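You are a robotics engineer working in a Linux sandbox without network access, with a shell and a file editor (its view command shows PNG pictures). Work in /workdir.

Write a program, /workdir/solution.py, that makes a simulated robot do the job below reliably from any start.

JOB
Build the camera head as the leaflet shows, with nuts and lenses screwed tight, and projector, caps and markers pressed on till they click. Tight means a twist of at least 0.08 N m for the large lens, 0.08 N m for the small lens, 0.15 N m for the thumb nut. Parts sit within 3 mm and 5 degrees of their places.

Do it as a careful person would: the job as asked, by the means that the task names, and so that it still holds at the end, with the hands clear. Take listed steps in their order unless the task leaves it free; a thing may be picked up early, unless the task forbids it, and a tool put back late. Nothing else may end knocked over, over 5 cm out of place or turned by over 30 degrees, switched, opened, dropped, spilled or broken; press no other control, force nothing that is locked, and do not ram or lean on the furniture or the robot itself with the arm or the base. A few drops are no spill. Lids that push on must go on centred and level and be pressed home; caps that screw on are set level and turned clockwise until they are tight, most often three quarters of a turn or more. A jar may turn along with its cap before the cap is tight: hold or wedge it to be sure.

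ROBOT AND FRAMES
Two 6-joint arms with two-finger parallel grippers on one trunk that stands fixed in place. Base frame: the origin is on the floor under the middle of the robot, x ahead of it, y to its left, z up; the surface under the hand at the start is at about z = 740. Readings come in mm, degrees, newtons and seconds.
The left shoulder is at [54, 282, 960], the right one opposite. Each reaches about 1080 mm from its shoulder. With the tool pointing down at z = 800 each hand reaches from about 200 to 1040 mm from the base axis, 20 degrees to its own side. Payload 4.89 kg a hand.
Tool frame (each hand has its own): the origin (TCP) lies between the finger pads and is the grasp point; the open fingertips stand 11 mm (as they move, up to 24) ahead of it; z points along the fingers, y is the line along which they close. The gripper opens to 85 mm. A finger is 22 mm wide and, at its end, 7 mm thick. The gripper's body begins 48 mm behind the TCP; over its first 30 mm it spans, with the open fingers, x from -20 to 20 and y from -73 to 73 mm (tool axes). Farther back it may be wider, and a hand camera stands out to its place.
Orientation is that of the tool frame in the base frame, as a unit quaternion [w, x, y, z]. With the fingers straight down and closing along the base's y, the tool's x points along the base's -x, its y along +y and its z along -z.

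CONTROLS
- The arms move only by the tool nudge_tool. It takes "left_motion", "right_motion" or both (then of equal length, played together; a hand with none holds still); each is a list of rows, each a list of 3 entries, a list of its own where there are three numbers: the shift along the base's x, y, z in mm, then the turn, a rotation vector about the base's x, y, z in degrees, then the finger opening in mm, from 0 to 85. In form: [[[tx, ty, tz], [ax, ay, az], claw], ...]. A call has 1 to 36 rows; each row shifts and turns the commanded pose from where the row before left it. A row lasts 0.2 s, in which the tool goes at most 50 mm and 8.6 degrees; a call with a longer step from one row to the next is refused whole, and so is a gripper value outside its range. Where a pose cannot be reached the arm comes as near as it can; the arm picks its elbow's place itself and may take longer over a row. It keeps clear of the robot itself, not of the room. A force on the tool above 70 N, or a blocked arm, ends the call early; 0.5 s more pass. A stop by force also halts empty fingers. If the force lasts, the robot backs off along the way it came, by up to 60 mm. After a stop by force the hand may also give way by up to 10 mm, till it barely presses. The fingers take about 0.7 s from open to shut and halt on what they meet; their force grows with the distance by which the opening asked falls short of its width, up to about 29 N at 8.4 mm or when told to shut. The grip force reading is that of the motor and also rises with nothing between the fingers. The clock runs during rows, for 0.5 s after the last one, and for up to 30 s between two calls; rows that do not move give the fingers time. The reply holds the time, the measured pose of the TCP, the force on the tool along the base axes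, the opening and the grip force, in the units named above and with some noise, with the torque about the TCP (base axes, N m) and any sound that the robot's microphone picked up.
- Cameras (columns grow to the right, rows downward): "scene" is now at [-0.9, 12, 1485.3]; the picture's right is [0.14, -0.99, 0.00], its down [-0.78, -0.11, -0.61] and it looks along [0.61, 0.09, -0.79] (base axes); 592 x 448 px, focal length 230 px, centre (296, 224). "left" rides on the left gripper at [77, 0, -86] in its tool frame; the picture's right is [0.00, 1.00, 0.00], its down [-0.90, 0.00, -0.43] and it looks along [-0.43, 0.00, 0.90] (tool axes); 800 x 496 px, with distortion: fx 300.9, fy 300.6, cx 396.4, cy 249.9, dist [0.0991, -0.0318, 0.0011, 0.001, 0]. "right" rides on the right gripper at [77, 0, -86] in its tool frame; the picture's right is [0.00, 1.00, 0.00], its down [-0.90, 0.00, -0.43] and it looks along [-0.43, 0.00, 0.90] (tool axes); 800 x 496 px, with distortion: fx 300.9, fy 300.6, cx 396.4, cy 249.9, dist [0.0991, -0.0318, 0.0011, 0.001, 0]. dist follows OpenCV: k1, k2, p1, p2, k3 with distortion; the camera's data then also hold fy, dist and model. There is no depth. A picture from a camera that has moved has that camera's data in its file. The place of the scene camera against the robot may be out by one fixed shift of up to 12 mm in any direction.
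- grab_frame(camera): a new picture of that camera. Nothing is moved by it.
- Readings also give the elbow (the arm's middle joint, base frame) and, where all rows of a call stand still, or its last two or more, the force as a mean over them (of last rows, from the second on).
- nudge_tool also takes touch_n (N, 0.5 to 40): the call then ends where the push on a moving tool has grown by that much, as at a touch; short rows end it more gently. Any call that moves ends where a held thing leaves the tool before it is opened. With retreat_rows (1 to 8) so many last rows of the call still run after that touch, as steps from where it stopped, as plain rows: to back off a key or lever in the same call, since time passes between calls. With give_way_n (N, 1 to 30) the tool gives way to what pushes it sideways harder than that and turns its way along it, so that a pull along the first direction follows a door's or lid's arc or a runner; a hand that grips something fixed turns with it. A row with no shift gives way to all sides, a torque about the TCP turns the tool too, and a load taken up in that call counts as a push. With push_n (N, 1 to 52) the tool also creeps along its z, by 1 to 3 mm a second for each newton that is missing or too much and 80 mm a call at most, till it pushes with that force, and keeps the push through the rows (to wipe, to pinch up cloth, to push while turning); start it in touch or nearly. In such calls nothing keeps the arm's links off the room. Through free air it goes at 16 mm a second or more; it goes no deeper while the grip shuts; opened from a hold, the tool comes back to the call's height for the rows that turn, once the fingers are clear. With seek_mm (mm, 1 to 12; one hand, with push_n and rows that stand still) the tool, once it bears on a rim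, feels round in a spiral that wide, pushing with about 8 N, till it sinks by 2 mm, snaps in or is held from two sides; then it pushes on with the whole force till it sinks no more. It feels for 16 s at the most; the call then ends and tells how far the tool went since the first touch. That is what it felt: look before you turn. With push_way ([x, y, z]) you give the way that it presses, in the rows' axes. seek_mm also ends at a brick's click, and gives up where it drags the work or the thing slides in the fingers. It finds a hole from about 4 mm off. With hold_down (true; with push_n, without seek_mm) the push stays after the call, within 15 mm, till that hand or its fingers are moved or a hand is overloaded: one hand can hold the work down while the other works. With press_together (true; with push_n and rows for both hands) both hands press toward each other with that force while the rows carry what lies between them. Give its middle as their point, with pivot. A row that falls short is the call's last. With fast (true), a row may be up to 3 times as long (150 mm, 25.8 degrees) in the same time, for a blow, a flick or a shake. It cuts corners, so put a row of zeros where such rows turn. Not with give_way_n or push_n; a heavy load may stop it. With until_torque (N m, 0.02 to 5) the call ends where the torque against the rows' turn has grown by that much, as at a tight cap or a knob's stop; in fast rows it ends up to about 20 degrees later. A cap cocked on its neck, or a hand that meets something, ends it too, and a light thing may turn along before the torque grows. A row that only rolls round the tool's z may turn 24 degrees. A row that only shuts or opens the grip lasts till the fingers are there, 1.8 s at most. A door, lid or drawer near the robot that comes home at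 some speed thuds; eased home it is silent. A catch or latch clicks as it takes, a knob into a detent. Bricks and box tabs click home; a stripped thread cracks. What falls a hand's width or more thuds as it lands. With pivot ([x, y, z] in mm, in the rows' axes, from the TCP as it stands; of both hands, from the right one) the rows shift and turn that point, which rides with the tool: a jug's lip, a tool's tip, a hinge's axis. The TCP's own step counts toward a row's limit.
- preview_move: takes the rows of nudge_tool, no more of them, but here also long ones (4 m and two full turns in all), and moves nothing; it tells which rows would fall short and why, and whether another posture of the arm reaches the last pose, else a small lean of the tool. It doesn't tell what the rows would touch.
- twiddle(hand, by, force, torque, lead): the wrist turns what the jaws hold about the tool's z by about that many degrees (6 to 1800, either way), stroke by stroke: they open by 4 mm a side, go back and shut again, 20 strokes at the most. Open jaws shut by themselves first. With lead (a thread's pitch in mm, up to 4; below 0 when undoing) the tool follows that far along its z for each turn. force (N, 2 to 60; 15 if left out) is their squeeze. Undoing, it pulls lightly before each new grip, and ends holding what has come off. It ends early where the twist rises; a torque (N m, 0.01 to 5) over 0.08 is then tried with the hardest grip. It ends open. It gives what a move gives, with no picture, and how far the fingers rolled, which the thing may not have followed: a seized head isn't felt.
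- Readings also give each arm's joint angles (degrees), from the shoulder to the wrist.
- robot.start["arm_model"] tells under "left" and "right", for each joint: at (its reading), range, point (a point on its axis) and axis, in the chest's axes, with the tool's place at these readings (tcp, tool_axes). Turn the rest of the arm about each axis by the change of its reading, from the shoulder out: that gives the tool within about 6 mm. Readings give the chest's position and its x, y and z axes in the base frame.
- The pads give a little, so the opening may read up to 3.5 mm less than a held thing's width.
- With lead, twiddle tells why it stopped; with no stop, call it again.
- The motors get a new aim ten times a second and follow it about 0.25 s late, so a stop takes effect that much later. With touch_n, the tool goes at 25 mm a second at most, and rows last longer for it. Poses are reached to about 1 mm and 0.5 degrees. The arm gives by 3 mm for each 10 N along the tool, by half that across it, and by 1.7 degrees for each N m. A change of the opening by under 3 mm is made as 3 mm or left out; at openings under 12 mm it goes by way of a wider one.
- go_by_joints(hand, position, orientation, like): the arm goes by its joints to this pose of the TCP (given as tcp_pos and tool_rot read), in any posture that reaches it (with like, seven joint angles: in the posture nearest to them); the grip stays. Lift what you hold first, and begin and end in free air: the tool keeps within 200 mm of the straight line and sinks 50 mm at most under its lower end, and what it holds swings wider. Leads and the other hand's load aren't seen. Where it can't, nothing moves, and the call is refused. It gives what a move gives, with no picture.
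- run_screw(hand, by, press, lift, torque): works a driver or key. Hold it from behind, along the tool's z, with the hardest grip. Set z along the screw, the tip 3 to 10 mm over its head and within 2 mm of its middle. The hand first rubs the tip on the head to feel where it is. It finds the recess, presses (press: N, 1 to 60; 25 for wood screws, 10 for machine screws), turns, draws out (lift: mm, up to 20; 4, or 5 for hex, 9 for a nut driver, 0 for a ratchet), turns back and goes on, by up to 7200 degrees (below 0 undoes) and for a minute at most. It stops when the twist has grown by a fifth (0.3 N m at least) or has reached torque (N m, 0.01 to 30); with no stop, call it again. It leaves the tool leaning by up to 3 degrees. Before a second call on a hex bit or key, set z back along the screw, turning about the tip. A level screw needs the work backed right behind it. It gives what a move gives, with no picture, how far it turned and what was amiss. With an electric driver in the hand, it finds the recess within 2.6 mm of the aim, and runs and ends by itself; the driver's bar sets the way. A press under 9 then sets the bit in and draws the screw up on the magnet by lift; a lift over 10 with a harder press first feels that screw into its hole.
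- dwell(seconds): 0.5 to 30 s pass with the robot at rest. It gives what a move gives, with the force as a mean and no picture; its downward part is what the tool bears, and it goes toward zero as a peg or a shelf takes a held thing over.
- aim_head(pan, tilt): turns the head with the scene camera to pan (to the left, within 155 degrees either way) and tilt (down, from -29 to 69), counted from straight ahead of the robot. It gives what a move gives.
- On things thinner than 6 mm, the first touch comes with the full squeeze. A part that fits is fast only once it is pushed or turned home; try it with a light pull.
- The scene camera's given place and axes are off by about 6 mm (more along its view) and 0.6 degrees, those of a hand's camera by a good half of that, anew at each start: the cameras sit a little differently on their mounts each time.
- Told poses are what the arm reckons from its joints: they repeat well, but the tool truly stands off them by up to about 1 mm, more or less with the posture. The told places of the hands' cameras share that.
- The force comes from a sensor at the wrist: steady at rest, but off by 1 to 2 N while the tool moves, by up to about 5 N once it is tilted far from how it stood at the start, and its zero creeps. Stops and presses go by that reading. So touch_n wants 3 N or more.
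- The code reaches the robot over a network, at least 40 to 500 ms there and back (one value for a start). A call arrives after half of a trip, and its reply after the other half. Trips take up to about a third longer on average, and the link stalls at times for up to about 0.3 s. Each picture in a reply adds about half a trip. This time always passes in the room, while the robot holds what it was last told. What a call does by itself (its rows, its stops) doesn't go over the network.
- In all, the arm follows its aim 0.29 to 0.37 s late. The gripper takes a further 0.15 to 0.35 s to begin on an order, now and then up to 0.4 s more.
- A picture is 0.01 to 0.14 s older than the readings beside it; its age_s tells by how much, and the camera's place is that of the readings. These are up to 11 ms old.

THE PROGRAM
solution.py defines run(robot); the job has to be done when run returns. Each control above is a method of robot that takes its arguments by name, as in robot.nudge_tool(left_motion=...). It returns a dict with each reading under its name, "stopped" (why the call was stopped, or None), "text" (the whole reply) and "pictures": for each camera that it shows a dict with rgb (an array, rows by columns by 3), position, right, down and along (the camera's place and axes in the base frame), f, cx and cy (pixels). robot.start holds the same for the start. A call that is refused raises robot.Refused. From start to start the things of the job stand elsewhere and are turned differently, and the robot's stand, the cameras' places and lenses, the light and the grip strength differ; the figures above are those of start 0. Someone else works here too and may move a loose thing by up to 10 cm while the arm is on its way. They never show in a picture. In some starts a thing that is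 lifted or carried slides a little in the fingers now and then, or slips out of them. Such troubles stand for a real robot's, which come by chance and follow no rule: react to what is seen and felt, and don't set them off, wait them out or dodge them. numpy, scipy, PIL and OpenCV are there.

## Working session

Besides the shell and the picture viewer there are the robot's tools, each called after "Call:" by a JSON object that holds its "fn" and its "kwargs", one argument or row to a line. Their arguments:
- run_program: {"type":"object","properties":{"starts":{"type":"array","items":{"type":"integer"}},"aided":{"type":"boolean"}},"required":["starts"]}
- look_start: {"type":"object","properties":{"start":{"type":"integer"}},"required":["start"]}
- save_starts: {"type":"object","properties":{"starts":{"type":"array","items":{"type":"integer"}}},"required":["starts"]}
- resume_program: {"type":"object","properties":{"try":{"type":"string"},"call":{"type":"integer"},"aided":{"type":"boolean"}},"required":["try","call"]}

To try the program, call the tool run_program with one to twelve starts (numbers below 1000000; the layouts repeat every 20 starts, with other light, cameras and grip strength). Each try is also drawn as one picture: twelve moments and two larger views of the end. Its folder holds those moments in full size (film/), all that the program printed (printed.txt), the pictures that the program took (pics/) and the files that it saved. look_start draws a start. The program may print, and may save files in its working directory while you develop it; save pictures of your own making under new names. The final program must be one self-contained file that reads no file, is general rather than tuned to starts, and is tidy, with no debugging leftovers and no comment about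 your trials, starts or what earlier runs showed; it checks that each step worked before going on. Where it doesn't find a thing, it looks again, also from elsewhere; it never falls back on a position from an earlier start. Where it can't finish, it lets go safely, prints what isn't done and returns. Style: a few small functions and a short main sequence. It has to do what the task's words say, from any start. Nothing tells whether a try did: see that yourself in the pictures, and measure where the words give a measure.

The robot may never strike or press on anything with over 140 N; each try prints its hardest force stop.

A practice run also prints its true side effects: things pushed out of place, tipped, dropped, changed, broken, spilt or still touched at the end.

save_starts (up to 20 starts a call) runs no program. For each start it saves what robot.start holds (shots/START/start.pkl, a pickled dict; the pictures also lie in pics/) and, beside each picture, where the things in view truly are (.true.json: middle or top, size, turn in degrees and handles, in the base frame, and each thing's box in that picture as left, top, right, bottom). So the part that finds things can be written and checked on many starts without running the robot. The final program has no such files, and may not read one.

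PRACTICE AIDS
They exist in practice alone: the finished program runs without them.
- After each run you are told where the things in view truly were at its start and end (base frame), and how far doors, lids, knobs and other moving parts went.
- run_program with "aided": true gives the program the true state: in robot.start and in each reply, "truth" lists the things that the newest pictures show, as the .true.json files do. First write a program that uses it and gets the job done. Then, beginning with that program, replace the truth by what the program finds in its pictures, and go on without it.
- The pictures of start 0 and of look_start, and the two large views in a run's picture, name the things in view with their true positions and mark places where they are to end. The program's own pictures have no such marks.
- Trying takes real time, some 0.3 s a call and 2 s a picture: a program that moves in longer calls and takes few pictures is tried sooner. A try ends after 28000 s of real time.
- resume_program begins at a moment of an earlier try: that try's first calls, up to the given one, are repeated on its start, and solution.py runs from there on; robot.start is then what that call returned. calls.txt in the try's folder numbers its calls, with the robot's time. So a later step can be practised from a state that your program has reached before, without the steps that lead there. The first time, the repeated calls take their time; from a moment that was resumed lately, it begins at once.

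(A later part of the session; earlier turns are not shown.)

Call:
{"fn": "run_program", "kwargs": {
  "starts": [82,100,101,103,106,108,111,112,115,116,117,118],
  "aided": false
}}

```text
start 82: the program ran to its end; ended at 1677 s after 444 calls; force stops 0; side effects: none; picture: runs/026_start82/film.png
truly, at the start (base frame, mm): camera head frame middle [665.0, 69.0, 767.0], turned -110.0 degrees; blue camera middle [412.0, 172.0, 760.0], turned -122.0 degrees; red camera middle [530.0, 56.0, 760.0], turned 127.0 degrees; clamp plate middle [712.0, -208.0, 761.0], turned -77.0 degrees; large lens middle [616.0, 251.0, 768.0], turned -16.0 degrees; large lens cap middle [770.0, 509.0, 745.0], turned -127.0 degrees; small lens middle [803.0, 428.0, 756.0], turned 92.0 degrees; small lens cap middle [468.0, 263.0, 745.0], turned 166.0 degrees; dot projector middle [497.0, 138.0, 750.0], turned 166.0 degrees; thumb nut middle [418.0, -118.0, 747.0], turned 164.0 degrees; thumb nut middle [554.0, -15.0, 747.0], turned 83.0 degrees; tracking marker middle [646.0, -177.0, 756.0], turned 132.0 degrees; tracking marker middle [612.0, -245.0, 756.0], turned 60.0 degrees; tracking marker middle [663.0, -274.0, 756.0], turned 25.0 degrees; parts board middle [652.0, -221.0, 748.0], turned -77.0 degrees; parts board middle [630.0, 335.0, 746.0], turned -90.0 degrees
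truly, at the end (base frame, mm): camera head frame middle [667.0, 69.0, 767.0], turned -111.0 degrees; blue camera middle [686.0, 119.0, 770.0], turned -112.0 degrees; red camera middle [647.0, 19.0, 770.0], turned 158.0 degrees; clamp plate middle [666.0, 68.0, 784.0], turned 69.0 degrees; large lens middle [686.0, 119.0, 807.0], turned -23.0 degrees; large lens cap middle [686.0, 119.0, 826.0], turned -164.0 degrees; small lens middle [647.0, 19.0, 803.0], turned 55.0 degrees; small lens cap middle [647.0, 19.0, 818.0], turned 101.0 degrees; dot projector middle [667.0, 69.0, 770.0], turned -146.0 degrees; thumb nut middle [629.0, -28.0, 795.0], turned 101.0 degrees; thumb nut middle [704.0, 166.0, 795.0], turned 111.0 degrees; tracking marker middle [728.0, 131.0, 784.0], turned -145.0 degrees; tracking marker middle [690.0, 32.0, 784.0], turned -13.0 degrees; tracking marker middle [605.0, 7.0, 784.0], turned -27.0 degrees
[444] all parts are mounted
[444] END calls 444 pics 110 t 1677 cpu 178

start 100: the program ran to its end; ended at 1538 s after 449 calls; force stops 0; side effects: none; picture: runs/026_start100/film.png
truly, at the start (base frame, mm): camera head frame middle [624.0, 75.0, 767.0], turned -89.0 degrees; blue camera middle [534.0, 290.0, 768.0], turned 25.0 degrees; red camera middle [725.0, 39.0, 760.0], turned 8.0 degrees; clamp plate middle [658.0, -230.0, 761.0], turned -90.0 degrees; large lens middle [782.0, 378.0, 760.0], turned 97.0 degrees; large lens cap middle [643.0, 489.0, 745.0], turned 121.0 degrees; small lens middle [459.0, 108.0, 756.0], turned 133.0 degrees; small lens cap middle [761.0, 181.0, 745.0], turned -139.0 degrees; dot projector middle [708.0, 357.0, 758.0], turned -170.0 degrees; thumb nut middle [801.0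, -114.0, 747.0], turned 70.0 degrees; thumb nut middle [362.0, 52.0, 747.0], turned -23.0 degrees; tracking marker middle [523.0, 59.0, 748.0], turned 53.0 degrees; tracking marker middle [740.0, -17.0, 748.0], turned 120.0 degrees; tracking marker middle [524.0, 6.0, 748.0], turned 47.0 degrees; parts board middle [630.0, 335.0, 746.0], turned -90.0 degrees; parts board middle [596.0, -231.0, 748.0], turned -90.0 degrees
truly, at the end (base frame, mm): camera head frame middle [622.0, 75.0, 767.0], turned -90.0 degrees; blue camera middle [622.0, 128.0, 770.0], turned 0.0 degrees; red camera middle [622.0, 21.0, 770.0], turned 0.0 degrees; clamp plate middle [622.0, 75.0, 784.0], turned -90.0 degrees; large lens middle [622.0, 128.0, 807.0], turned 100.0 degrees; large lens cap middle [622.0, 128.0, 826.0], turned 107.0 degrees; small lens middle [622.0, 21.0, 803.0], turned 133.0 degrees; small lens cap middle [622.0, 21.0, 818.0], turned -153.0 degrees; dot projector middle [622.0, 75.0, 770.0], turned 8.0 degrees; thumb nut middle [622.0, -29.0, 795.0], turned -61.0 degrees; thumb nut middle [622.0, 179.0, 795.0], turned -48.0 degrees; tracking marker middle [657.0, 155.0, 784.0], turned -14.0 degrees; tracking marker middle [657.0, 49.0, 784.0], turned -133.0 degrees; tracking marker middle [587.0, -5.0, 784.0], turned 64.0 degrees
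[449] all parts are mounted
[449] END calls 449 pics 113 t 1538 cpu 161

start 101: the program ran to its end; ended at 2371 s after 820 calls; force stops 0; side effects: none; picture: runs/026_start101/film.png
truly, at the start (base frame, mm): camera head frame middle [731.0, 39.0, 767.0], turned -10.0 degrees; blue camera middle [855.0, -75.0, 760.0], turned -7.0 degrees; red camera middle [872.0, 156.0, 760.0], turned -55.0 degrees; clamp plate middle [796.0, -261.0, 761.0], turned -92.0 degrees; large lens middle [742.0, 213.0, 768.0], turned -81.0 degrees; large lens cap middle [563.0, 99.0, 745.0], turned -21.0 degrees; small lens middle [806.0, 243.0, 764.0], turned -147.0 degrees; small lens cap middle [654.0, 251.0, 751.0], turned -166.0 degrees; dot projector middle [538.0, -19.0, 750.0], turned -4.0 degrees; thumb nut middle [611.0, -222.0, 747.0], turned -22.0 degrees; thumb nut middle [703.0, -78.0, 747.0], turned 163.0 degrees; tracking marker middle [600.0, -305.0, 748.0], turned 27.0 degrees; tracking marker middle [875.0, -182.0, 748.0], turned 123.0 degrees; tracking marker middle [862.0, -250.0, 748.0], turned 3.0 degrees; parts board middle [734.0, -259.0, 748.0], turned -92.0 degrees; parts board middle [756.0, 305.0, 746.0], turned -85.0 degrees
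truly, at the end (base frame, mm): camera head frame middle [729.0, 26.0, 767.0], turned -9.0 degrees; blue camera middle [676.0, 35.0, 770.0], turned 81.0 degrees; red camera middle [782.0, 18.0, 770.0], turned 171.0 degrees; clamp plate middle [729.0, 26.0, 784.0], turned 171.0 degrees; large lens middle [676.0, 35.0, 807.0], turned -163.0 degrees; large lens cap middle [676.0, 35.0, 826.0], turned 35.0 degrees; small lens middle [782.0, 18.0, 803.0], turned -155.0 degrees; small lens cap middle [782.0, 18.0, 818.0], turned 170.0 degrees; dot projector middle [729.0, 26.0, 770.0], turned -178.0 degrees; thumb nut middle [832.0, 10.0, 795.0], turned -56.0 degrees; thumb nut middle [626.0, 42.0, 795.0], turned -120.0 degrees; tracking marker middle [803.0, -21.0, 784.0], turned -91.0 degrees; tracking marker middle [656.0, 73.0, 784.0], turned 125.0 degrees; tracking marker middle [760.0, 57.0, 784.0], turned -169.0 degrees
[83] the red camera slipped out of the fingers; looking again
[223] the clamp plate is not in its place; looking again
[263] the clamp plate slipped out of the fingers; looking again
[298] the clamp plate is not where it was; looking again
[620] the tracking marker is not in its place; looking again
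[679] something is in the way of the tracking marker; looking again
[820] all parts are mounted
[820] END calls 820 pics 248 t 2371 cpu 569

start 103: the program ran to its end; ended at 2042 s after 641 calls; force stops 0; side effects: none; picture: runs/026_start103/film.png
truly, at the start (base frame, mm): camera head frame middle [745.0, 182.0, 767.0], turned -17.0 degrees; blue camera middle [743.0, 291.0, 768.0], turned 81.0 degrees; red camera middle [680.0, 464.0, 768.0], turned 69.0 degrees; clamp plate middle [799.0, -153.0, 761.0], turned -95.0 degrees; large lens middle [700.0, 66.0, 760.0], turned -14.0 degrees; large lens cap middle [649.0, 581.0, 745.0], turned 90.0 degrees; small lens middle [628.0, 306.0, 764.0], turned 165.0 degrees; dot projector middle [690.0, 327.0, 758.0], turned 157.0 degrees; thumb nut middle [581.0, 105.0, 747.0], turned -150.0 degrees; thumb nut middle [756.0, 74.0, 747.0], turned -117.0 degrees; tracking marker middle [567.0, -152.0, 748.0], turned -84.0 degrees; tracking marker middle [589.0, -209.0, 748.0], turned -108.0 degrees; tracking marker middle [757.0, 11.0, 748.0], turned -25.0 degrees; parts board middle [738.0, -148.0, 748.0], turned -95.0 degrees; parts board middle [708.0, 384.0, 746.0], turned -86.0 degrees
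truly, at the end (base frame, mm): camera head frame middle [742.0, 182.0, 767.0], turned -17.0 degrees; blue camera middle [691.0, 198.0, 770.0], turned 163.0 degrees; red camera middle [794.0, 166.0, 770.0], turned 73.0 degrees; clamp plate middle [742.0, 183.0, 784.0], turned -17.0 degrees; large lens middle [691.0, 198.0, 807.0], turned 89.0 degrees; large lens cap middle [691.0, 198.0, 826.0], turned 133.0 degrees; small lens middle [794.0, 166.0, 803.0], turned 149.0 degrees; small lens cap middle [794.0, 166.0, 818.0], turned -51.0 degrees; dot projector middle [742.0, 182.0, 770.0], turned 100.0 degrees; thumb nut middle [643.0, 213.0, 795.0], turned -42.0 degrees; thumb nut middle [841.0, 152.0, 795.0], turned -103.0 degrees; tracking marker middle [777.0, 208.0, 784.0], turned 44.0 degrees; tracking marker middle [808.0, 125.0, 784.0], turned 156.0 degrees; tracking marker middle [676.0, 239.0, 784.0], turned -148.0 degrees
[75] the red camera is not where it was; looking again
[240] the thumb nut slipped out of the fingers; looking again
[566] the tracking marker slipped out of the fingers; looking again
[641] all parts are mounted
[641] END calls 641 pics 180 t 2042 cpu 412

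start 106: the program ran to its end; ended at 1764 s after 518 calls; force stops 0; side effects: none; picture: runs/026_start106/film.png
truly, at the start (base frame, mm): camera head frame middle [725.0, 49.0, 767.0], turned 6.0 degrees; blue camera middle [717.0, 241.0, 765.0], turned 134.0 degrees; red camera middle [857.0, 157.0, 768.0], turned 177.0 degrees; clamp plate middle [900.0, -266.0, 761.0], turned -91.0 degrees; large lens middle [676.0, 301.0, 760.0], turned 15.0 degrees; large lens cap middle [600.0, 161.0, 745.0], turned 58.0 degrees; small lens middle [797.0, 143.0, 764.0], turned -110.0 degrees; small lens cap middle [751.0, 370.0, 745.0], turned 49.0 degrees; dot projector middle [636.0, -81.0, 750.0], turned -70.0 degrees; thumb nut middle [977.0, 2.0, 747.0], turned 168.0 degrees; thumb nut middle [655.0, -155.0, 747.0], turned 96.0 degrees; tracking marker middle [678.0, -369.0, 748.0], turned -112.0 degrees; tracking marker middle [907.0, -33.0, 748.0], turned 120.0 degrees; tracking marker middle [844.0, -333.0, 756.0], turned 60.0 degrees; parts board middle [830.0, 235.0, 746.0], turned -90.0 degrees; parts board middle [838.0, -265.0, 748.0], turned -91.0 degrees
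truly, at the end (base frame, mm): camera head frame middle [725.0, 50.0, 767.0], turned 7.0 degrees; blue camera middle [672.0, 43.0, 770.0], turned 97.0 degrees; red camera middle [779.0, 56.0, 770.0], turned -173.0 degrees; clamp plate middle [726.0, 50.0, 784.0], turned -173.0 degrees; large lens middle [672.0, 43.0, 807.0], turned -68.0 degrees; large lens cap middle [672.0, 43.0, 826.0], turned -24.0 degrees; small lens middle [779.0, 56.0, 803.0], turned -116.0 degrees; small lens cap middle [779.0, 56.0, 818.0], turned -18.0 degrees; dot projector middle [725.0, 50.0, 770.0], turned -29.0 degrees; thumb nut middle [622.0, 38.0, 795.0], turned -14.0 degrees; tracking marker middle [809.0, 25.0, 784.0], turned -99.0 degrees; tracking marker middle [642.0, 75.0, 784.0], turned 91.0 degrees; tracking marker middle [747.0, 88.0, 784.0], turned -92.0 degrees
[170] the thumb nut has moved; looking again
[518] all parts are mounted
[518] END calls 518 pics 135 t 1764 cpu 238

start 108: the program ran to its end; ended at 2049 s after 650 calls; force stops 0; side effects: none; picture: runs/026_start108/film.png
truly, at the start (base frame, mm): camera head frame middle [573.0, 9.0, 767.0], turned 40.0 degrees; blue camera middle [868.0, 267.0, 760.0], turned 88.0 degrees; red camera middle [752.0, 226.0, 768.0], turned 83.0 degrees; clamp plate middle [742.0, -295.0, 761.0], turned -90.0 degrees; large lens middle [547.0, 409.0, 760.0], turned 167.0 degrees; large lens cap middle [668.0, 198.0, 753.0], turned 149.0 degrees; small lens middle [498.0, 187.0, 756.0], turned 112.0 degrees; small lens cap middle [573.0, 269.0, 751.0], turned -153.0 degrees; dot projector middle [837.0, 157.0, 750.0], turned -34.0 degrees; thumb nut middle [753.0, 74.0, 747.0], turned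 -161.0 degrees; thumb nut middle [826.0, -205.0, 747.0], turned -88.0 degrees; tracking marker middle [623.0, -261.0, 756.0], turned -170.0 degrees; tracking marker middle [790.0, -78.0, 748.0], turned 57.0 degrees; tracking marker middle [541.0, -192.0, 748.0], turned -33.0 degrees; parts board middle [680.0, -295.0, 748.0], turned -90.0 degrees; parts board middle [680.0, 235.0, 746.0], turned -90.0 degrees
truly, at the end (base frame, mm): camera head frame middle [574.0, 7.0, 767.0], turned 40.0 degrees; blue camera middle [532.0, -27.0, 770.0], turned 40.0 degrees; red camera middle [616.0, 42.0, 770.0], turned 39.0 degrees; clamp plate middle [574.0, 7.0, 784.0], turned 39.0 degrees; large lens middle [532.0, -27.0, 807.0], turned 177.0 degrees; large lens cap middle [532.0, -27.0, 826.0], turned 98.0 degrees; small lens middle [616.0, 42.0, 803.0], turned 90.0 degrees; small lens cap middle [616.0, 42.0, 818.0], turned -142.0 degrees; dot projector middle [574.0, 7.0, 770.0], turned 59.0 degrees; thumb nut middle [494.0, -59.0, 795.0], turned 112.0 degrees; thumb nut middle [654.0, 73.0, 795.0], turned -86.0 degrees; tracking marker middle [658.0, 31.0, 784.0], turned 128.0 degrees; tracking marker middle [572.0, 51.0, 784.0], turned -50.0 degrees; tracking marker middle [490.0, -17.0, 784.0], turned 175.0 degrees
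[155] the clamp plate slipped out of the fingers; looking again
[292] the large lens slipped out of the fingers; looking again
[372] the large lens slipped out of the fingers; looking again
[650] all parts are mounted
[650] END calls 650 pics 187 t 2049 cpu 392

start 111: the program ran to its end; ended at 1461 s after 463 calls; force stops 0; side effects: none; picture: runs/026_start111/film.png
truly, at the start (base frame, mm): camera head frame middle [783.0, 133.0, 767.0], turned -90.0 degrees; blue camera middle [698.0, 215.0, 760.0], turned 84.0 degrees; red camera middle [584.0, 493.0, 760.0], turned -34.0 degrees; clamp plate middle [741.0, -134.0, 761.0], turned -73.0 degrees; large lens middle [614.0, 212.0, 760.0], turned -157.0 degrees; large lens cap middle [969.0, 507.0, 745.0], turned 153.0 degrees; small lens middle [669.0, 446.0, 764.0], turned 17.0 degrees; small lens cap middle [778.0, 515.0, 745.0], turned -84.0 degrees; dot projector middle [747.0, 453.0, 758.0], turned 176.0 degrees; thumb nut middle [863.0, 223.0, 747.0], turned -116.0 degrees; tracking marker middle [689.0, -161.0, 756.0], turned 171.0 degrees; tracking marker middle [543.0, -50.0, 748.0], turned 110.0 degrees; tracking marker middle [715.0, 69.0, 749.0], turned 4.0 degrees; parts board middle [757.0, 373.0, 746.0], turned -92.0 degrees; parts board middle [681.0, -152.0, 748.0], turned -73.0 degrees
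truly, at the end (base frame, mm): camera head frame middle [781.0, 134.0, 767.0], turned -90.0 degrees; blue camera middle [781.0, 188.0, 770.0], turned 90.0 degrees; red camera middle [781.0, 80.0, 770.0], turned -90.0 degrees; clamp plate middle [781.0, 134.0, 784.0], turned 90.0 degrees; large lens middle [781.0, 188.0, 807.0], turned -141.0 degrees; large lens cap middle [781.0, 188.0, 826.0], turned 154.0 degrees; small lens middle [781.0, 80.0, 803.0], turned -29.0 degrees; small lens cap middle [781.0, 80.0, 818.0], turned -114.0 degrees; dot projector middle [781.0, 134.0, 770.0], turned 172.0 degrees; thumb nut middle [780.0, 238.0, 795.0], turned -95.0 degrees; thumb nut middle [781.0, 30.0, 795.0], turned 85.0 degrees; tracking marker middle [746.0, 54.0, 784.0], turned 97.0 degrees
[463] all parts are mounted
[463] END calls 463 pics 114 t 1461 cpu 169

start 112: the program ran to its end; ended at 1815 s after 515 calls; force stops 0; side effects: none; picture: runs/026_start112/film.png
truly, at the start (base frame, mm): camera head frame middle [627.0, -40.0, 767.0], turned 176.0 degrees; blue camera middle [600.0, 60.0, 760.0], turned 75.0 degrees; red camera middle [581.0, 164.0, 760.0], turned -25.0 degrees; clamp plate middle [810.0, -265.0, 761.0], turned -87.0 degrees; large lens middle [669.0, 52.0, 760.0], turned -4.0 degrees; large lens cap middle [912.0, 228.0, 745.0], turned -20.0 degrees; small lens middle [808.0, -36.0, 756.0], turned -11.0 degrees; small lens cap middle [669.0, 343.0, 751.0], turned -66.0 degrees; dot projector middle [822.0, 79.0, 750.0], turned 72.0 degrees; thumb nut middle [573.0, -309.0, 747.0], turned 108.0 degrees; thumb nut middle [514.0, -287.0, 747.0], turned -77.0 degrees; tracking marker middle [593.0, -170.0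, 748.0], turned 20.0 degrees; tracking marker middle [700.0, -164.0, 756.0], turned -173.0 degrees; tracking marker middle [782.0, -91.0, 748.0], turned 36.0 degrees; parts board middle [730.0, 235.0, 746.0], turned -90.0 degrees; parts board middle [748.0, -268.0, 748.0], turned -87.0 degrees
truly, at the end (base frame, mm): camera head frame middle [624.0, -37.0, 767.0], turned 176.0 degrees; blue camera middle [678.0, -40.0, 770.0], turned 86.0 degrees; red camera middle [570.0, -33.0, 770.0], turned -94.0 degrees; clamp plate middle [625.0, -37.0, 784.0], turned -4.0 degrees; large lens middle [678.0, -40.0, 807.0], turned -22.0 degrees; large lens cap middle [678.0, -40.0, 826.0], turned -38.0 degrees; small lens middle [570.0, -33.0, 803.0], turned 44.0 degrees; small lens cap middle [570.0, -33.0, 818.0], turned 124.0 degrees; dot projector middle [624.0, -37.0, 770.0], turned 144.0 degrees; thumb nut middle [728.0, -43.0, 795.0], turned 112.0 degrees; thumb nut middle [520.0, -30.0, 795.0], turned 114.0 degrees; tracking marker middle [596.0, -70.0, 784.0], turned -5.0 degrees; tracking marker middle [547.0, 3.0, 784.0], turned -87.0 degrees; tracking marker middle [702.0, -77.0, 784.0], turned -83.0 degrees
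[242] the large lens is not where it was; looking again
[515] all parts are mounted
[515] END calls 515 pics 138 t 1815 cpu 256

start 115: the program ran to its end; ended at 1511 s after 485 calls; force stops 0; side effects: none; picture: runs/026_start115/film.png
truly, at the start (base frame, mm): camera head frame middle [672.0, 31.0, 767.0], turned -87.0 degrees; blue camera middle [871.0, 340.0, 754.0], turned 0.0 degrees; red camera middle [479.0, 206.0, 760.0], turned -162.0 degrees; clamp plate middle [742.0, -245.0, 761.0], turned -90.0 degrees; large lens middle [794.0, 372.0, 768.0], turned 169.0 degrees; large lens cap middle [657.0, 377.0, 753.0], turned -126.0 degrees; small lens middle [775.0, -64.0, 756.0], turned -178.0 degrees; small lens cap middle [574.0, 114.0, 745.0], turned 90.0 degrees; dot projector middle [576.0, 16.0, 750.0], turned -101.0 degrees; thumb nut middle [762.0, 104.0, 747.0], turned 3.0 degrees; thumb nut middle [665.0, -435.0, 747.0], turned 106.0 degrees; tracking marker middle [661.0, -199.0, 756.0], turned -109.0 degrees; tracking marker middle [832.0, -237.0, 748.0], turned -16.0 degrees; tracking marker middle [541.0, -87.0, 748.0], turned 88.0 degrees; parts board middle [722.0, 319.0, 746.0], turned -95.0 degrees; parts board middle [680.0, -245.0, 748.0], turned -90.0 degrees
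truly, at the end (base frame, mm): camera head frame middle [671.0, 29.0, 767.0], turned -87.0 degrees; blue camera middle [668.0, 83.0, 770.0], turned -177.0 degrees; red camera middle [674.0, -25.0, 770.0], turned -177.0 degrees; clamp plate middle [671.0, 29.0, 784.0], turned -87.0 degrees; large lens middle [668.0, 83.0, 807.0], turned 178.0 degrees; large lens cap middle [668.0, 83.0, 826.0], turned -124.0 degrees; small lens middle [674.0, -25.0, 803.0], turned 156.0 degrees; small lens cap middle [674.0, -25.0, 818.0], turned 79.0 degrees; dot projector middle [671.0, 29.0, 770.0], turned 6.0 degrees; thumb nut middle [665.0, 133.0, 795.0], turned 41.0 degrees; thumb nut middle [677.0, -75.0, 795.0], turned 52.0 degrees; tracking marker middle [708.0, 5.0, 784.0], turned -163.0 degrees; tracking marker middle [641.0, -53.0, 784.0], turned -57.0 degrees; tracking marker middle [702.0, 111.0, 784.0], turned 150.0 degrees
[485] all parts are mounted
[485] END calls 485 pics 118 t 1510 cpu 164

start 116: the program ran to its end; ended at 1873 s after 578 calls; force stops 0; side effects: none; picture: runs/026_start116/film.png
truly, at the start (base frame, mm): camera head frame middle [809.0, -71.0, 767.0], turned -88.0 degrees; blue camera middle [793.0, 348.0, 754.0], turned 116.0 degrees; red camera middle [725.0, 253.0, 768.0], turned -112.0 degrees; clamp plate middle [847.0, -366.0, 761.0], turned -101.0 degrees; large lens middle [952.0, -78.0, 760.0], turned -58.0 degrees; large lens cap middle [795.0, 225.0, 753.0], turned 137.0 degrees; small lens middle [616.0, -57.0, 756.0], turned -136.0 degrees; small lens cap middle [618.0, 77.0, 745.0], turned -43.0 degrees; dot projector middle [1098.0, 235.0, 750.0], turned -71.0 degrees; thumb nut middle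 [909.0, -148.0, 747.0], turned 161.0 degrees; thumb nut middle [714.0, -15.0, 747.0], turned 156.0 degrees; tracking marker middle [915.0, 6.0, 748.0], turned -5.0 degrees; tracking marker middle [702.0, -143.0, 748.0], turned 151.0 degrees; tracking marker middle [608.0, -366.0, 748.0], turned -169.0 degrees; parts board middle [786.0, -354.0, 748.0], turned -101.0 degrees; parts board middle [801.0, 214.0, 746.0], turned -88.0 degrees
truly, at the end (base frame, mm): camera head frame middle [808.0, -69.0, 767.0], turned -86.0 degrees; blue camera middle [805.0, -15.0, 770.0], turned -176.0 degrees; red camera middle [812.0, -123.0, 770.0], turned -177.0 degrees; clamp plate middle [808.0, -69.0, 784.0], turned -86.0 degrees; large lens middle [805.0, -15.0, 807.0], turned -64.0 degrees; large lens cap middle [805.0, -15.0, 826.0], turned 140.0 degrees; small lens middle [812.0, -123.0, 803.0], turned -164.0 degrees; small lens cap middle [812.0, -123.0, 818.0], turned -70.0 degrees; dot projector middle [808.0, -69.0, 770.0], turned 10.0 degrees; thumb nut middle [802.0, 35.0, 795.0], turned -174.0 degrees; tracking marker middle [838.0, 13.0, 784.0], turned 103.0 degrees; tracking marker middle [845.0, -93.0, 784.0], turned -154.0 degrees; tracking marker middle [779.0, -151.0, 784.0], turned -65.0 degrees
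[504] the tracking marker is not where it was; looking again
[578] all parts are mounted
[578] END calls 578 pics 147 t 1873 cpu 225

start 117: the program ran to its end; ended at 2099 s after 582 calls; force stops 0; side effects: none; picture: runs/026_start117/film.png
truly, at the start (base frame, mm): camera head frame middle [844.0, 77.0, 767.0], turned -90.0 degrees; blue camera middle [747.0, 200.0, 760.0], turned 77.0 degrees; red camera middle [904.0, 263.0, 768.0], turned -89.0 degrees; clamp plate middle [915.0, -201.0, 761.0], turned -80.0 degrees; large lens middle [642.0, 83.0, 760.0], turned 83.0 degrees; large lens cap middle [734.0, 472.0, 750.0], turned -107.0 degrees; small lens middle [779.0, 371.0, 764.0], turned -86.0 degrees; small lens cap middle [734.0, 391.0, 753.0], turned -175.0 degrees; dot projector middle [952.0, 180.0, 750.0], turned -70.0 degrees; thumb nut middle [810.0, -253.0, 755.0], turned -19.0 degrees; thumb nut middle [725.0, 86.0, 747.0], turned -174.0 degrees; tracking marker middle [738.0, -120.0, 752.0], turned 152.0 degrees; tracking marker middle [715.0, -153.0, 748.0], turned 82.0 degrees; tracking marker middle [681.0, -32.0, 748.0], turned -171.0 degrees; parts board middle [854.0, -212.0, 748.0], turned -80.0 degrees; parts board middle [831.0, 364.0, 746.0], turned -92.0 degrees
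truly, at the end (base frame, mm): camera head frame middle [827.0, 91.0, 767.0], turned -91.0 degrees; blue camera middle [828.0, 145.0, 770.0], turned 89.0 degrees; red camera middle [827.0, 37.0, 770.0], turned 180.0 degrees; clamp plate middle [827.0, 92.0, 784.0], turned -91.0 degrees; large lens middle [828.0, 145.0, 807.0], turned 116.0 degrees; large lens cap middle [828.0, 145.0, 826.0], turned -61.0 degrees; small lens middle [827.0, 37.0, 803.0], turned -101.0 degrees; small lens cap middle [827.0, 37.0, 818.0], turned 154.0 degrees; dot projector middle [827.0, 91.0, 770.0], turned 166.0 degrees; thumb nut middle [826.0, -13.0, 795.0], turned -85.0 degrees; thumb nut middle [828.0, 195.0, 795.0], turned -143.0 degrees; tracking marker middle [792.0, 12.0, 784.0], turned -75.0 degrees; tracking marker middle [862.0, 65.0, 784.0], turned -131.0 degrees; tracking marker middle [863.0, 171.0, 784.0], turned -107.0 degrees
[93] the red camera slipped out of the fingers; looking again
[486] no tracking marker was found; looking again
[582] all parts are mounted
[582] END calls 582 pics 164 t 2099 cpu 310

start 118: the program ran to its end; ended at 1665 s after 559 calls; force stops 0; side effects: none; picture: runs/026_start118/film.png
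truly, at the start (base frame, mm): camera head frame middle [865.0, -9.0, 767.0], turned 59.0 degrees; blue camera middle [863.0, 331.0, 768.0], turned 173.0 degrees; red camera middle [989.0, 308.0, 760.0], turned -104.0 degrees; clamp plate middle [859.0, -356.0, 761.0], turned -104.0 degrees; large lens middle [1004.0, 368.0, 760.0], turned -49.0 degrees; large lens cap middle [626.0, 160.0, 745.0], turned 160.0 degrees; small lens middle [698.0, 97.0, 756.0], turned 35.0 degrees; small lens cap middle [764.0, 282.0, 753.0], turned -38.0 degrees; dot projector middle [720.0, 373.0, 750.0], turned 103.0 degrees; thumb nut middle [753.0, -312.0, 755.0], turned -27.0 degrees; thumb nut middle [708.0, -100.0, 747.0], turned -97.0 degrees; tracking marker middle [947.0, -258.0, 748.0], turned -106.0 degrees; tracking marker middle [660.0, -439.0, 748.0], turned -145.0 degrees; tracking marker middle [570.0, -426.0, 748.0], turned -123.0 degrees; parts board middle [830.0, 235.0, 746.0], turned -90.0 degrees; parts board middle [798.0, -341.0, 748.0], turned -104.0 degrees
truly, at the end (base frame, mm): camera head frame middle [822.0, 5.0, 767.0], turned 79.0 degrees; blue camera middle [812.0, -48.0, 770.0], turned 169.0 degrees; red camera middle [833.0, 58.0, 770.0], turned -101.0 degrees; clamp plate middle [822.0, 5.0, 784.0], turned 79.0 degrees; large lens middle [812.0, -48.0, 807.0], turned -67.0 degrees; large lens cap middle [812.0, -48.0, 826.0], turned 119.0 degrees; small lens middle [833.0, 58.0, 803.0], turned 39.0 degrees; small lens cap middle [833.0, 58.0, 818.0], turned -50.0 degrees; dot projector middle [822.0, 5.0, 770.0], turned 22.0 degrees; thumb nut middle [843.0, 106.0, 795.0], turned 16.0 degrees; thumb nut middle [802.0, -97.0, 795.0],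 turned -180.0 degrees; tracking marker middle [772.0, -67.0, 784.0], turned -70.0 degrees; tracking marker middle [793.0, 37.0, 784.0], turned -127.0 degrees; tracking marker middle [873.0, 76.0, 784.0], turned 15.0 degrees
[559] all parts are mounted
[559] END calls 559 pics 136 t 1665 cpu 189
```

View /workdir/runs/026_start111/film.png

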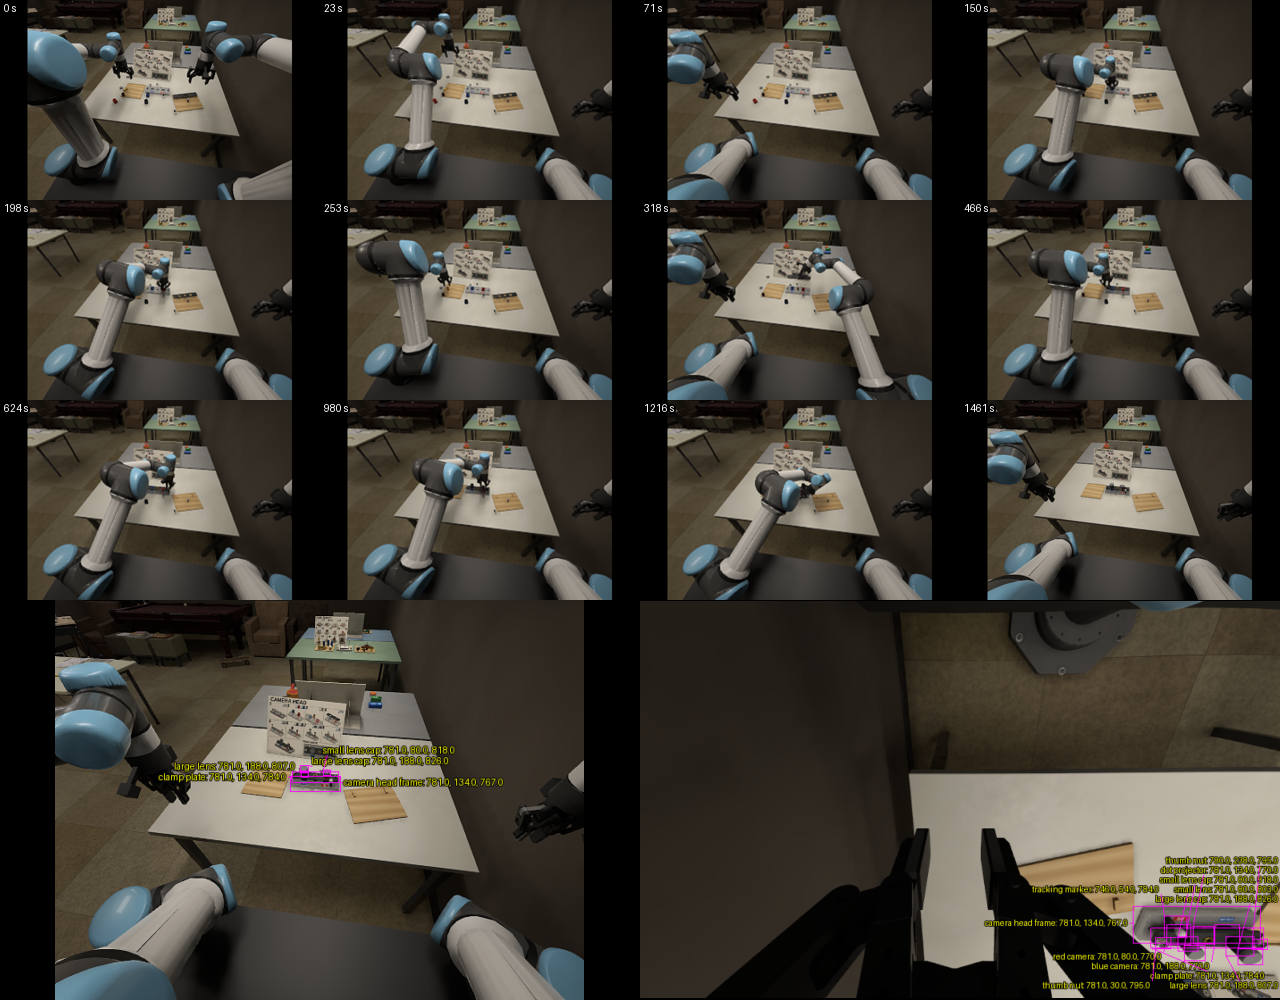

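```bash
cd /workdir && ls runs/026_start111 | head -20; ls runs/026_start111/film; grep -n "" runs/026_start101/log.txt | sed -n 1,10p | cut -c1-200; grep -n "==\|looking again\|FRAME OFF" runs/026_start101/log.txt | cut -c1-200
```

```text
calls.txt
film
film.png
grip026.pkl
grip027.pkl
grip033.pkl
grip034.pkl
grip040.pkl
grip044.pkl
grip045.pkl
grip049.pkl
grip050.pkl
grip051.pkl
grip057.pkl
grip058.pkl
grip062.pkl
grip063.pkl
grip067.pkl
grip068.pkl
grip072.pkl
00_0s.png
01_23s.png
02_71s.png
03_150s.png
04_198s.png
05_253s.png
06_318s.png
07_466s.png
08_624s.png
09_980s.png
10_1216s.png
11_1461s.png
1:  calib left q0.66 [731.4  40.1 762. ] tilt 0.0 mount [-2.6  3.1 -7.6] [ 0.5 -0.1  0.1]
2:  calib right q0.71 [731.9  38.4 762. ] tilt 0.0 mount [ 1.7 -0.3  6.6] [-0.1  0.4  0. ]
3:  survey call 47 t 92 frame [731.9  39.7 762. ] tilt 0.0 missing []
4:     clamp plate [ 797. -261.  760.] 0 | large lens [743. 214. 768.] 0 | blue camera [857. -75. 760.] 0 | red camera [874. 155. 761.] 0 | small lens [806. 243. 764.] 0 | large lens cap [564.  99. 74
5:== blue camera [-54.   0. -12.] call 47 t 92 cpu 121
6:    match q0.59 e92
7:    inspect pic24 q0.58 e90 d[-0.2 -1.7  1.4] a0.2 
8:    inspect pic24 q0.58 e90 d[-0.  -0.1  0.3] a0.2 
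9:  inspected right [856.3 -76.4 761.3] tilt 0 
10:  take call 51 pitch 0 least 25 open 45 cost 0.6 grip [ 0.   0.  39.3]
5:== blue camera [-54.   0. -12.] call 47 t 92 cpu 121
20:== red camera [ 54.   0. -12.] call 71 t 166 cpu 123
28:the red camera slipped out of the fingers; looking again
31:== red camera [ 54.   0. -12.] call 114 t 237 cpu 205
55:== dot projector [  0.   0. -12.] call 156 t 360 cpu 218
81:== clamp plate [ 0.  0. 18.] call 198 t 458 cpu 232
97:the clamp plate is not in its place; looking again
100:== clamp plate [ 0.  0. 18.] call 253 t 547 cpu 303
107:the clamp plate slipped out of the fingers; looking again
110:== clamp plate [ 0.  0. 18.] call 294 t 637 cpu 372
113:the clamp plate is not where it was; looking again
116:== clamp plate [ 0.  0. 18.] call 329 t 716 cpu 451
131:== thumb nut [-104.    0.   26.] call 353 t 791 cpu 455
150:== thumb nut [104.   0.  26.] call 382 t 1002 cpu 458
169:== large lens [-54.   0.  25.] call 412 t 1224 cpu 460
186:== small lens [54.  0. 25.] call 439 t 1384 cpu 463
203:== large lens cap [-54.   0.  58.] call 466 t 1543 cpu 465
218:== small lens cap [54.  0. 50.] call 488 t 1591 cpu 467
233:== tracking marker [-80.  35.   0.] call 510 t 1640 cpu 470
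267:== tracking marker [26. 35.  0.] call 569 t 1784 cpu 478
285:    FRAME OFF [  0.6 -10.3   0. ] 3.2 
299:the tracking marker is not in its place; looking again
304:== tracking marker [26. 35.  0.] call 666 t 1993 cpu 521
313:something is in the way of the tracking marker; looking again
321:== tracking marker [26. 35.  0.] call 732 t 2143 cpu 558
346:== tracking marker [ 80. -35.   0.] call 772 t 2254 cpu 564
```

```bash
cd /workdir && sed -n 81,130p runs/026_start101/log.txt | cut -c1-260
```

```text
== clamp plate [ 0.  0. 18.] call 198 t 458 cpu 232
    inspect pic68 q0.64 e144 d[-0.1 -0.8  1.2] a0.6 
    inspect pic68 q0.64 e144 d[ 0. -0. -0.] a0.0 
  inspected right [ 796.7 -261.9  760.8] tilt 0 
  take call 202 pitch 0 least 42 open 62 cost 0.3 grip [-0.   0.  21.5]
    take pic69 q0.62 e108 d[-0.   0.2  0.1] a0.1 
    grip pic70 q0.70 best0.70 d[-1.  -0.8  0.1] a0.1 w46.0 
    match_frame pic70 q0.58 e54 d[-0.1  0.9 -0.1] a0.0 
    grip pic71 q0.59 best0.59 d[-0. -0. -0.] a0.1 w46.0 
    match_frame pic71 q0.72 e74 d[ 0.  -0.  -0.1] a0.0 
    grip pic72 q0.50 best0.50 d[-0.3 -0.   0. ] a0.1 w46.0 
    match_frame pic72 q0.68 e59 d[-0.  -0.  -0.1] a0.0 
      [216] nudge {'touch_n': 3.5} z 811.8 F [0.4, 0.2, -1.1] Tz 0.0 w 46.0 stopped in row 16 (right hand): touch
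    lowered to 10.2 off [ 0.2 -0.3] at [731.8  39.3 780. ]
      [217] nudge {'push_n': 10, 'seek_mm': 4, 'push_way': [0, 0, -1]} z 800.9 F [0.4, 0.2, 1.7] Tz 0.05 w 46.0 the right tool went since the first touch: [-3.5, -2.9, -0.4] | stopped in row 2 (right hand): sank
    match_seated pic74 q0.29 e42 d[-2.1 -2.1  3.4] a10.8 
the clamp plate is not in its place; looking again
  survey call 253 t 547 frame [730.6  38.3 762. ] tilt 0.0 missing []
     clamp plate [729.  38. 788.] 2 | small lens [806. 243. 764.] 0 | large lens [743. 213. 768.] 0 | large lens cap [563.  99. 745.] 0 | tracking marker [ 601. -307.  748.] 85 | small lens cap [655. 251. 751.] 20 | thumb nut [ 613. -223.  747.] 0 | thumb nut 
== clamp plate [ 0.  0. 18.] call 253 t 547 cpu 303
    inspect pic90 q0.70 e125 d[-0.1  0.5 -4.4] a2.1 
    inspect pic90 q0.70 e125 d[-0.  0. -0.] a0.0 
  inspected left [728.9  38.4 783.7] tilt 0 
  take call 257 pitch 0 least 42 open 62 cost 0.0 grip [-0.   0.  21.5]
    take pic91 q0.52 e93 d[-0.  -0.4  0.2] a0.1 
      [263] nudge {} z 851.9 F [0.4, -0.2, 0.0] Tz -0.01 w 2.4 stopped in row 6 (left hand): the held thing left the tool
the clamp plate slipped out of the fingers; looking again
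  survey call 294 t 637 frame [730.4  38.5 762. ] tilt 0.0 missing []
     clamp plate [742.  98. 761.] 3 | large lens [743. 214. 768.] 0 | small lens [806. 243. 764.] 0 | large lens cap [564.  98. 745.] 0 | thumb nut [ 612. -224.  747.] 0 | small lens cap [655. 251. 751.] 20 | tracking marker [ 601. -307.  748.] 85 | thumb nut 
== clamp plate [ 0.  0. 18.] call 294 t 637 cpu 372
    inspect pic107 q0.05 e-12 d[ 0.2  0.5 -0.8] a12.9 
    inspect pic107 q0.08 e-4 d[-0.1  0.3  0.1] a0.5 
the clamp plate is not where it was; looking again
  survey call 329 t 716 frame [730.4  38.3 762. ] tilt 0.0 missing []
     clamp plate [714. 153. 744.] 0 | large lens [743. 213. 768.] 0 | small lens [806. 243. 764.] 0 | large lens cap [564.  99. 745.] 0 | thumb nut [704. -78. 747.] 0 | thumb nut [ 613. -223.  747.] 0 | tracking marker [ 601. -307.  748.] 85 | tracking marker 
== clamp plate [ 0.  0. 18.] call 329 t 716 cpu 451
    inspect pic123 q0.70 e160 d[-0.   0.5 -0.3] a0.6 
    inspect pic123 q0.70 e160 d[ 0. -0. -0.] a0.0 
  inspected left [713.6 153.5 743.6] tilt 0 
  take call 333 pitch 45 least 42 open 53 cost 4.7 grip [12.7  0.  23.2]
    take pic124 q0.74 e132 d[-0.9 -0.1 -0.1] a0.1 
    grip pic125 q0.48 best0.55 d[-0.8  0.5 -0.3] a0.3 w46.0 
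    match_frame pic125 q0.37 e47 d[-0.9  0.5 -0.1] a0.1 
    grip pic126 q0.54 best0.60 d[ 0.2  0.  -0.3] a0.1 w46.0 
    match_frame pic126 q0.32 e37 d[-0.3  0.1 -0.2] a0.0 
    grip pic127 q0.57 best0.57 d[ 0.1 -0.  -0.2] a0.1 w46.0 
    match_frame pic127 q0.31 e24 d[-0.  -0.  -0.2] a0.0 
      [347] nudge {'touch_n': 3.5} z 805.8 F [2.9, 0.9, -0.3] Tz -0.14 w 46.0 stopped in row 30 (left hand): touch
    lowered to 0.5 off [ 0.5 -0.2] at [729.3  38.9 780. ]
    match_seated pic129 q0.53 e74 d[ 0.8 -0.1 -0.5] a0.1 
```

```bash
cd /workdir && sed -n 233,345p runs/026_start101/log.txt | cut -c1-260
```

```text
== tracking marker [-80.  35.   0.] call 510 t 1640 cpu 470
    match q0.39 e23
    inspect pic161 q0.38 e22 d[ 0.  -0.3  0.4] a0.5 
    inspect pic161 q0.37 e22 d[-0.  -0.   0.1] a0.3 
  inspected right [ 876.4 -182.7  748.4] tilt 85 
  take call 515 pitch 90 least 15 open 35 cost 0.8 grip [35.7  0.  16.8]
    take pic162 q0.46 e29 d[-0.1 -0.1 -0. ] a0.1 
    grip pic163 q0.42 best0.45 d[-0.4 -0.3  0. ] a0.1 w18.8 
      [527] nudge {'touch_n': 3.5} z 774.4 F [-0.3, 1.0, 1.5] Tz 0.01 w 18.8 stopped in row 11 (right hand): touch
    lowered to -0.5 off [-0.2 -0.5] at [ 778.9 -253.   754.4]
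    match q0.49 e31
    inspect pic165 q0.48 e30 d[1.2 0.3 0.9] a1.8 
    inspect pic165 q0.48 e30 d[-0.  -0.1  0.1] a0.6 
  inspected right [ 776.1 -275.1  756.5] tilt 85 
  take call 533 pitch 45 least 15 open 35 cost 2.3 grip [19.9  0.  44. ]
    take pic166 q0.39 e24 d[-0.  1. -0.] a0.1 
    grip pic167 q0.19 best0.33 d[ 0.1 -1.3  1.5] a2.9 w18.8 
      [545] nudge {'touch_n': 3.5} z 795.8 F [1.8, 1.5, 0.8] Tz -0.15 w 18.8 stopped in row 10 (right hand): touch
    lowered to 0.7 off [ 0.5 -0.3] at [ 775. -275.  748.]
    match q0.64 e41
    inspect pic169 q0.64 e41 d[-1.5 -1.  -0.7] a0.1 
    inspect pic169 q0.64 e41 d[-0.  0.  0.] a0.1 
  inspected right [ 773.9 -276.2  770.5] tilt 0 
  take call 551 pitch 0 least 15 open 35 cost 0.0 grip [ 0.   0.  51.3]
    take pic170 q0.52 e28 d[-0.2 -0.  -0. ] a0.0 
    grip pic171 q0.42 best0.49 d[ 0.3 -0.2  0. ] a0.3 w18.8 
    match_frame pic171 q0.67 e128 d[ 0.3 -1.2 -0.1] a0.0 
    grip pic172 q0.36 best0.39 d[ 0.1 -0.   0. ] a0.2 w18.8 
    match_frame pic172 q0.72 e121 d[ 0.2 -0.  -0.2] a0.0 
      [564] nudge {'touch_n': 3.5} z 814.0 F [-0.1, 0.6, 1.7] Tz 0.03 w 18.8 stopped in row 22 (right hand): touch
    lowered to 1.2 off [-0.2  0.5] at [659.   86.8 762. ]
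      [565] nudge {'push_n': 8} z 813.7 F [-1.9, -0.5, 9.0] Tz 0.02 w 18.8 
      [566] nudge {'push_n': 13} z 813.5 F [-2.3, -0.8, 12.6] Tz 0.02 w 18.8 
      [567] nudge {'push_n': 18} z 812.7 F [-4.4, -2.9, 18.9] Tz 0.03 w 18.8 heard: snap
== tracking marker [26. 35.  0.] call 569 t 1784 cpu 478
    match q0.43 e26
    inspect pic174 q0.44 e27 d[ 2.5  0.7 -2. ] a9.0 
    inspect pic174 q0.43 e26 d[-0.1 -0.2  0.2] a0.8 
  inspected right [ 863.  -251.   748.5] tilt 85 
  take call 573 pitch 45 least 15 open 35 cost 3.6 grip [18.6 -0.  45.5]
    take pic175 q0.45 e28 d[-0.7  0.9 -0. ] a0.0 
    grip pic176 q0.27 best0.49 d[-0.2 -1.1  1.6] a4.0 w18.8 
      [585] nudge {'touch_n': 3.5} z 788.4 F [1.3, 1.7, 1.0] Tz -0.18 w 18.8 stopped in row 10 (right hand): touch
    lowered to 0.4 off [-0.4 -0.1] at [ 875. -250.  740.]
    match q0.62 e39
    inspect pic178 q0.62 e39 d[-2.3  0.2  0.1] a0.2 
    inspect pic178 q0.62 e39 d[-0.   0.   0.2] a0.1 
  inspected right [ 872.3 -249.9  762.8] tilt 0 
  take call 591 pitch 0 least 15 open 35 cost 0.0 grip [-0.   0.  51.3]
    take pic179 q0.57 e31 d[-0.3 -0.1 -0. ] a0.0 
    grip pic180 q0.42 best0.57 d[-2.8 -0.7 -0. ] a0.1 w18.8 
    match_frame pic180 q0.18 e18 d[ 6.  -2.6  0. ] a2.9 
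    FRAME OFF [  0.6 -10.3   0. ] 3.2 
    grip pic181 q0.30 best0.50 d[ 1.6 -0.1 -3. ] a0.1 w18.8 
    match_frame pic181 q0.68 e108 d[-0.  -0.   0.2] a0.0 
      [604] nudge {'touch_n': 3.5} z 818.2 F [-0.7, 0.6, 1.7] Tz 0.0 w 18.8 stopped in row 12 (right hand): touch
    lowered to 7.9 off [-0.1  0.1] at [761.8  57.5 762. ]
      [605] nudge {'push_n': 10, 'seek_mm': 4, 'push_way': [0, 0, -1]} z 812.9 F [4.6, -1.6, 6.7] Tz -0.01 w 18.4 the right tool went since the first touch: [0.2, -3.8, -5.4]
      [606] nudge {'push_n': 8} z 812.9 F [5.2, -0.3, 8.4] Tz -0.01 w 18.4 
      [607] nudge {'push_n': 13} z 812.9 F [1.7, -1.1, 12.2] Tz -0.01 w 18.4 
      [608] nudge {'push_n': 18} z 812.9 F [0.7, -1.9, 17.9] Tz 0.0 w 18.4 
      [612] nudge {'touch_n': 4} z 835.2 F [-0.2, 0.6, 0.9] Tz -0.01 w 0.0 stopped in row 4 (right hand): touch
      [613] nudge {'push_n': 15} z 833.5 F [0.2, 3.4, 15.5] Tz -0.02 w 0.0 
      [614] nudge {'push_n': 25} z 819.8 F [-3.8, -0.8, 17.2] Tz -0.01 w 0.0 
      [615] nudge {'push_n': 35} z 819.2 F [-4.7, -2.3, 34.9] Tz 0.01 w 0.0 
    match_seated pic183 q0.06 e-2 d[ 0.1 -0.2 -3.7] a0.6 
the tracking marker is not in its place; looking again
    match_seated pic205 q0.09 e-1 d[-0.7 -0.1 -0.1] a7.0 
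  search_frame pic205 ['[20.  10.2 22.6] tilt 0 '] | true: []
  survey call 666 t 1993 frame [731.1  27.6 762. ] tilt 0.0 missing []
     tracking marker [752.  35. 785.] 0 | tracking marker [ 601. -306.  748.] 85
== tracking marker [26. 35.  0.] call 666 t 1993 cpu 521
    match q0.35 e20
    inspect pic207 q0.52 e16 d[-0.4  1.7 -0. ] a6.4 
    inspect pic207 q0.35 e19 d[-0.  -0.  -0.3] a1.2 
  inspected left [765.   37.8 796.3] tilt 85 
  take call 670 pitch 85 least 4 open 37 cost 1.5 grip [-34.1   8.5  20.9]
    take pic208 q0.32 e18 d[-0.1 -0.2 -0. ] a0.0 
      [679] nudge {'touch_n': 5} z 785.1 F [0.8, -0.2, 1.3] Tz 0.0 w 18.8 stopped in row 4 (left hand): touch
    lowered to 15.2 off [ 0.5 -0.4] at [797.2 121.8 746.4]
something is in the way of the tracking marker; looking again
      [683] nudge {'touch_n': 5} z 785.2 F [0.9, -0.2, 1.2] Tz 0.0 w 18.8 stopped in row 3 (left hand): touch
    lowered to 15.6 off [ 0.  -0.2] at [797.2 121.8 746.4]
      [684] nudge {'touch_n': 4} z 785.2 F [1.5, -0.8, 1.1] Tz -0.02 w 18.8 stopped in row 3 (left hand): touch
    match_seated pic230 q0.06 e-3 d[1.  0.8 0.6] a5.6 
  search_frame pic230 [] | true: []
  survey call 732 t 2143 frame [731.3  27.5 762. ] tilt 0.0 missing []
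     tracking marker [771. 140. 748.] 85 | tracking marker [ 601. -307.  748.] 85
== tracking marker [26. 35.  0.] call 732 t 2143 cpu 558
    match q0.40 e24
    inspect pic232 q0.40 e24 d[-0.2  0.2 -0.2] a0.9 
    inspect pic232 q0.40 e24 d[ 0. -0. -0.] a0.8 
  inspected left [770.6 140.6 748.2] tilt 85 
  take call 736 pitch 57 least 15 open 35 cost 1.7 grip [26.4 -0.  38.3]
    take pic233 q0.34 e19 d[-0.1 -0.5 -0. ] a0.1 
    grip pic234 q0.20 best0.31 d[-1.2  0.2 -0. ] a0.0 w18.8 
      [748] nudge {'touch_n': 3.5} z 781.9 F [3.3, 0.4, 1.1] Tz -0.16 w 18.8 stopped in row 10 (left hand): touch
    lowered to 0.6 off [-0.2  0.4] at [775. 150. 740.]
    match q0.66 e42
    inspect pic236 q0.66 e42 d[ 0.1 -0.1 -1. ] a0.3 
    inspect pic236 q0.66 e42 d[ 0.  -0.  -0.2] a0.1 
  inspected left [774.8 150.4 762.2] tilt 0 
  take call 754 pitch 0 least 15 open 35 cost 0.0 grip [ 0.   0.  51.3]
    take pic237 q0.60 e32 d[ 0.2 -0.1 -0. ] a0.0 
    grip pic238 q0.44 best0.46 d[-0.4  0.5  0. ] a0.2 w18.8 
    match_frame pic238 q0.37 e29 d[-0.4  0.5 -0.1] a0.1 
    grip pic239 q0.45 best0.45 d[-0. -0.  0.] a0.1 w18.8 
    match_frame pic239 q0.39 e26 d[-0.2  0.   0.1] a0.0 
      [767] nudge {'touch_n': 3.5} z 814.1 F [0.7, -0.6, 0.5] Tz 0.0 w 18.8 stopped in row 24 (left hand): touch
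    lowered to 1.1 off [ 0.  -0.3] at [761.4  59.1 762. ]
      [768] nudge {'push_n': 8} z 813.9 F [-1.5, -1.7, 7.7] Tz 0.0 w 18.8 
      [769] nudge {'push_n': 13} z 813.8 F [-0.1, -1.8, 12.6] Tz -0.01 w 18.8 
      [770] nudge {'push_n': 18} z 812.8 F [-4.6, -0.5, 18.0] Tz 0.01 w 18.8 heard: snap
```

```bash
cd /workdir/dev && cat v1.py | head -30; python3 v1.py 026_start101:171,172,173,174,180,181
```

```text
import sys,glob,cv2,numpy as np
sys.path.insert(0,'/workdir/dev')
def pic(run,n):
    fs=sorted(glob.glob(f'/workdir/runs/{run}/pics/*t.png'),key=lambda f:int(f.split('/')[-1].split('_')[0])); fs=[f for f in fs if not f.split('/')[-1].startswith('000')]
    return fs[n-1]
if __name__=='__main__':
    ims=[]; crop=None
    for a in sys.argv[1:]:
        if a.startswith('crop='): crop=[int(x) for x in a[5:].split(',')]; continue
        run,ns=a.split(':')
        for n in ns.split(','):
            im=cv2.imread(pic(run,int(n)))
            if crop: im=cv2.resize(im[crop[1]:crop[3],crop[0]:crop[2]],None,fx=crop[4],fy=crop[4],interpolation=cv2.INTER_CUBIC)
            im=(255*(im/255)**0.75).astype(np.uint8); cv2.putText(im,n,(5,20),0,.7,(0,255,0),2); ims.append(im)
    n=max(1,1620//ims[0].shape[1]); n=min(n,len(ims))
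    while len(ims)%n: ims.append(np.zeros_like(ims[0]))
    cv2.imwrite('/workdir/view/a.png',np.vstack([np.hstack(ims[i:i+n]) for i in range(0,len(ims),n)]))
```

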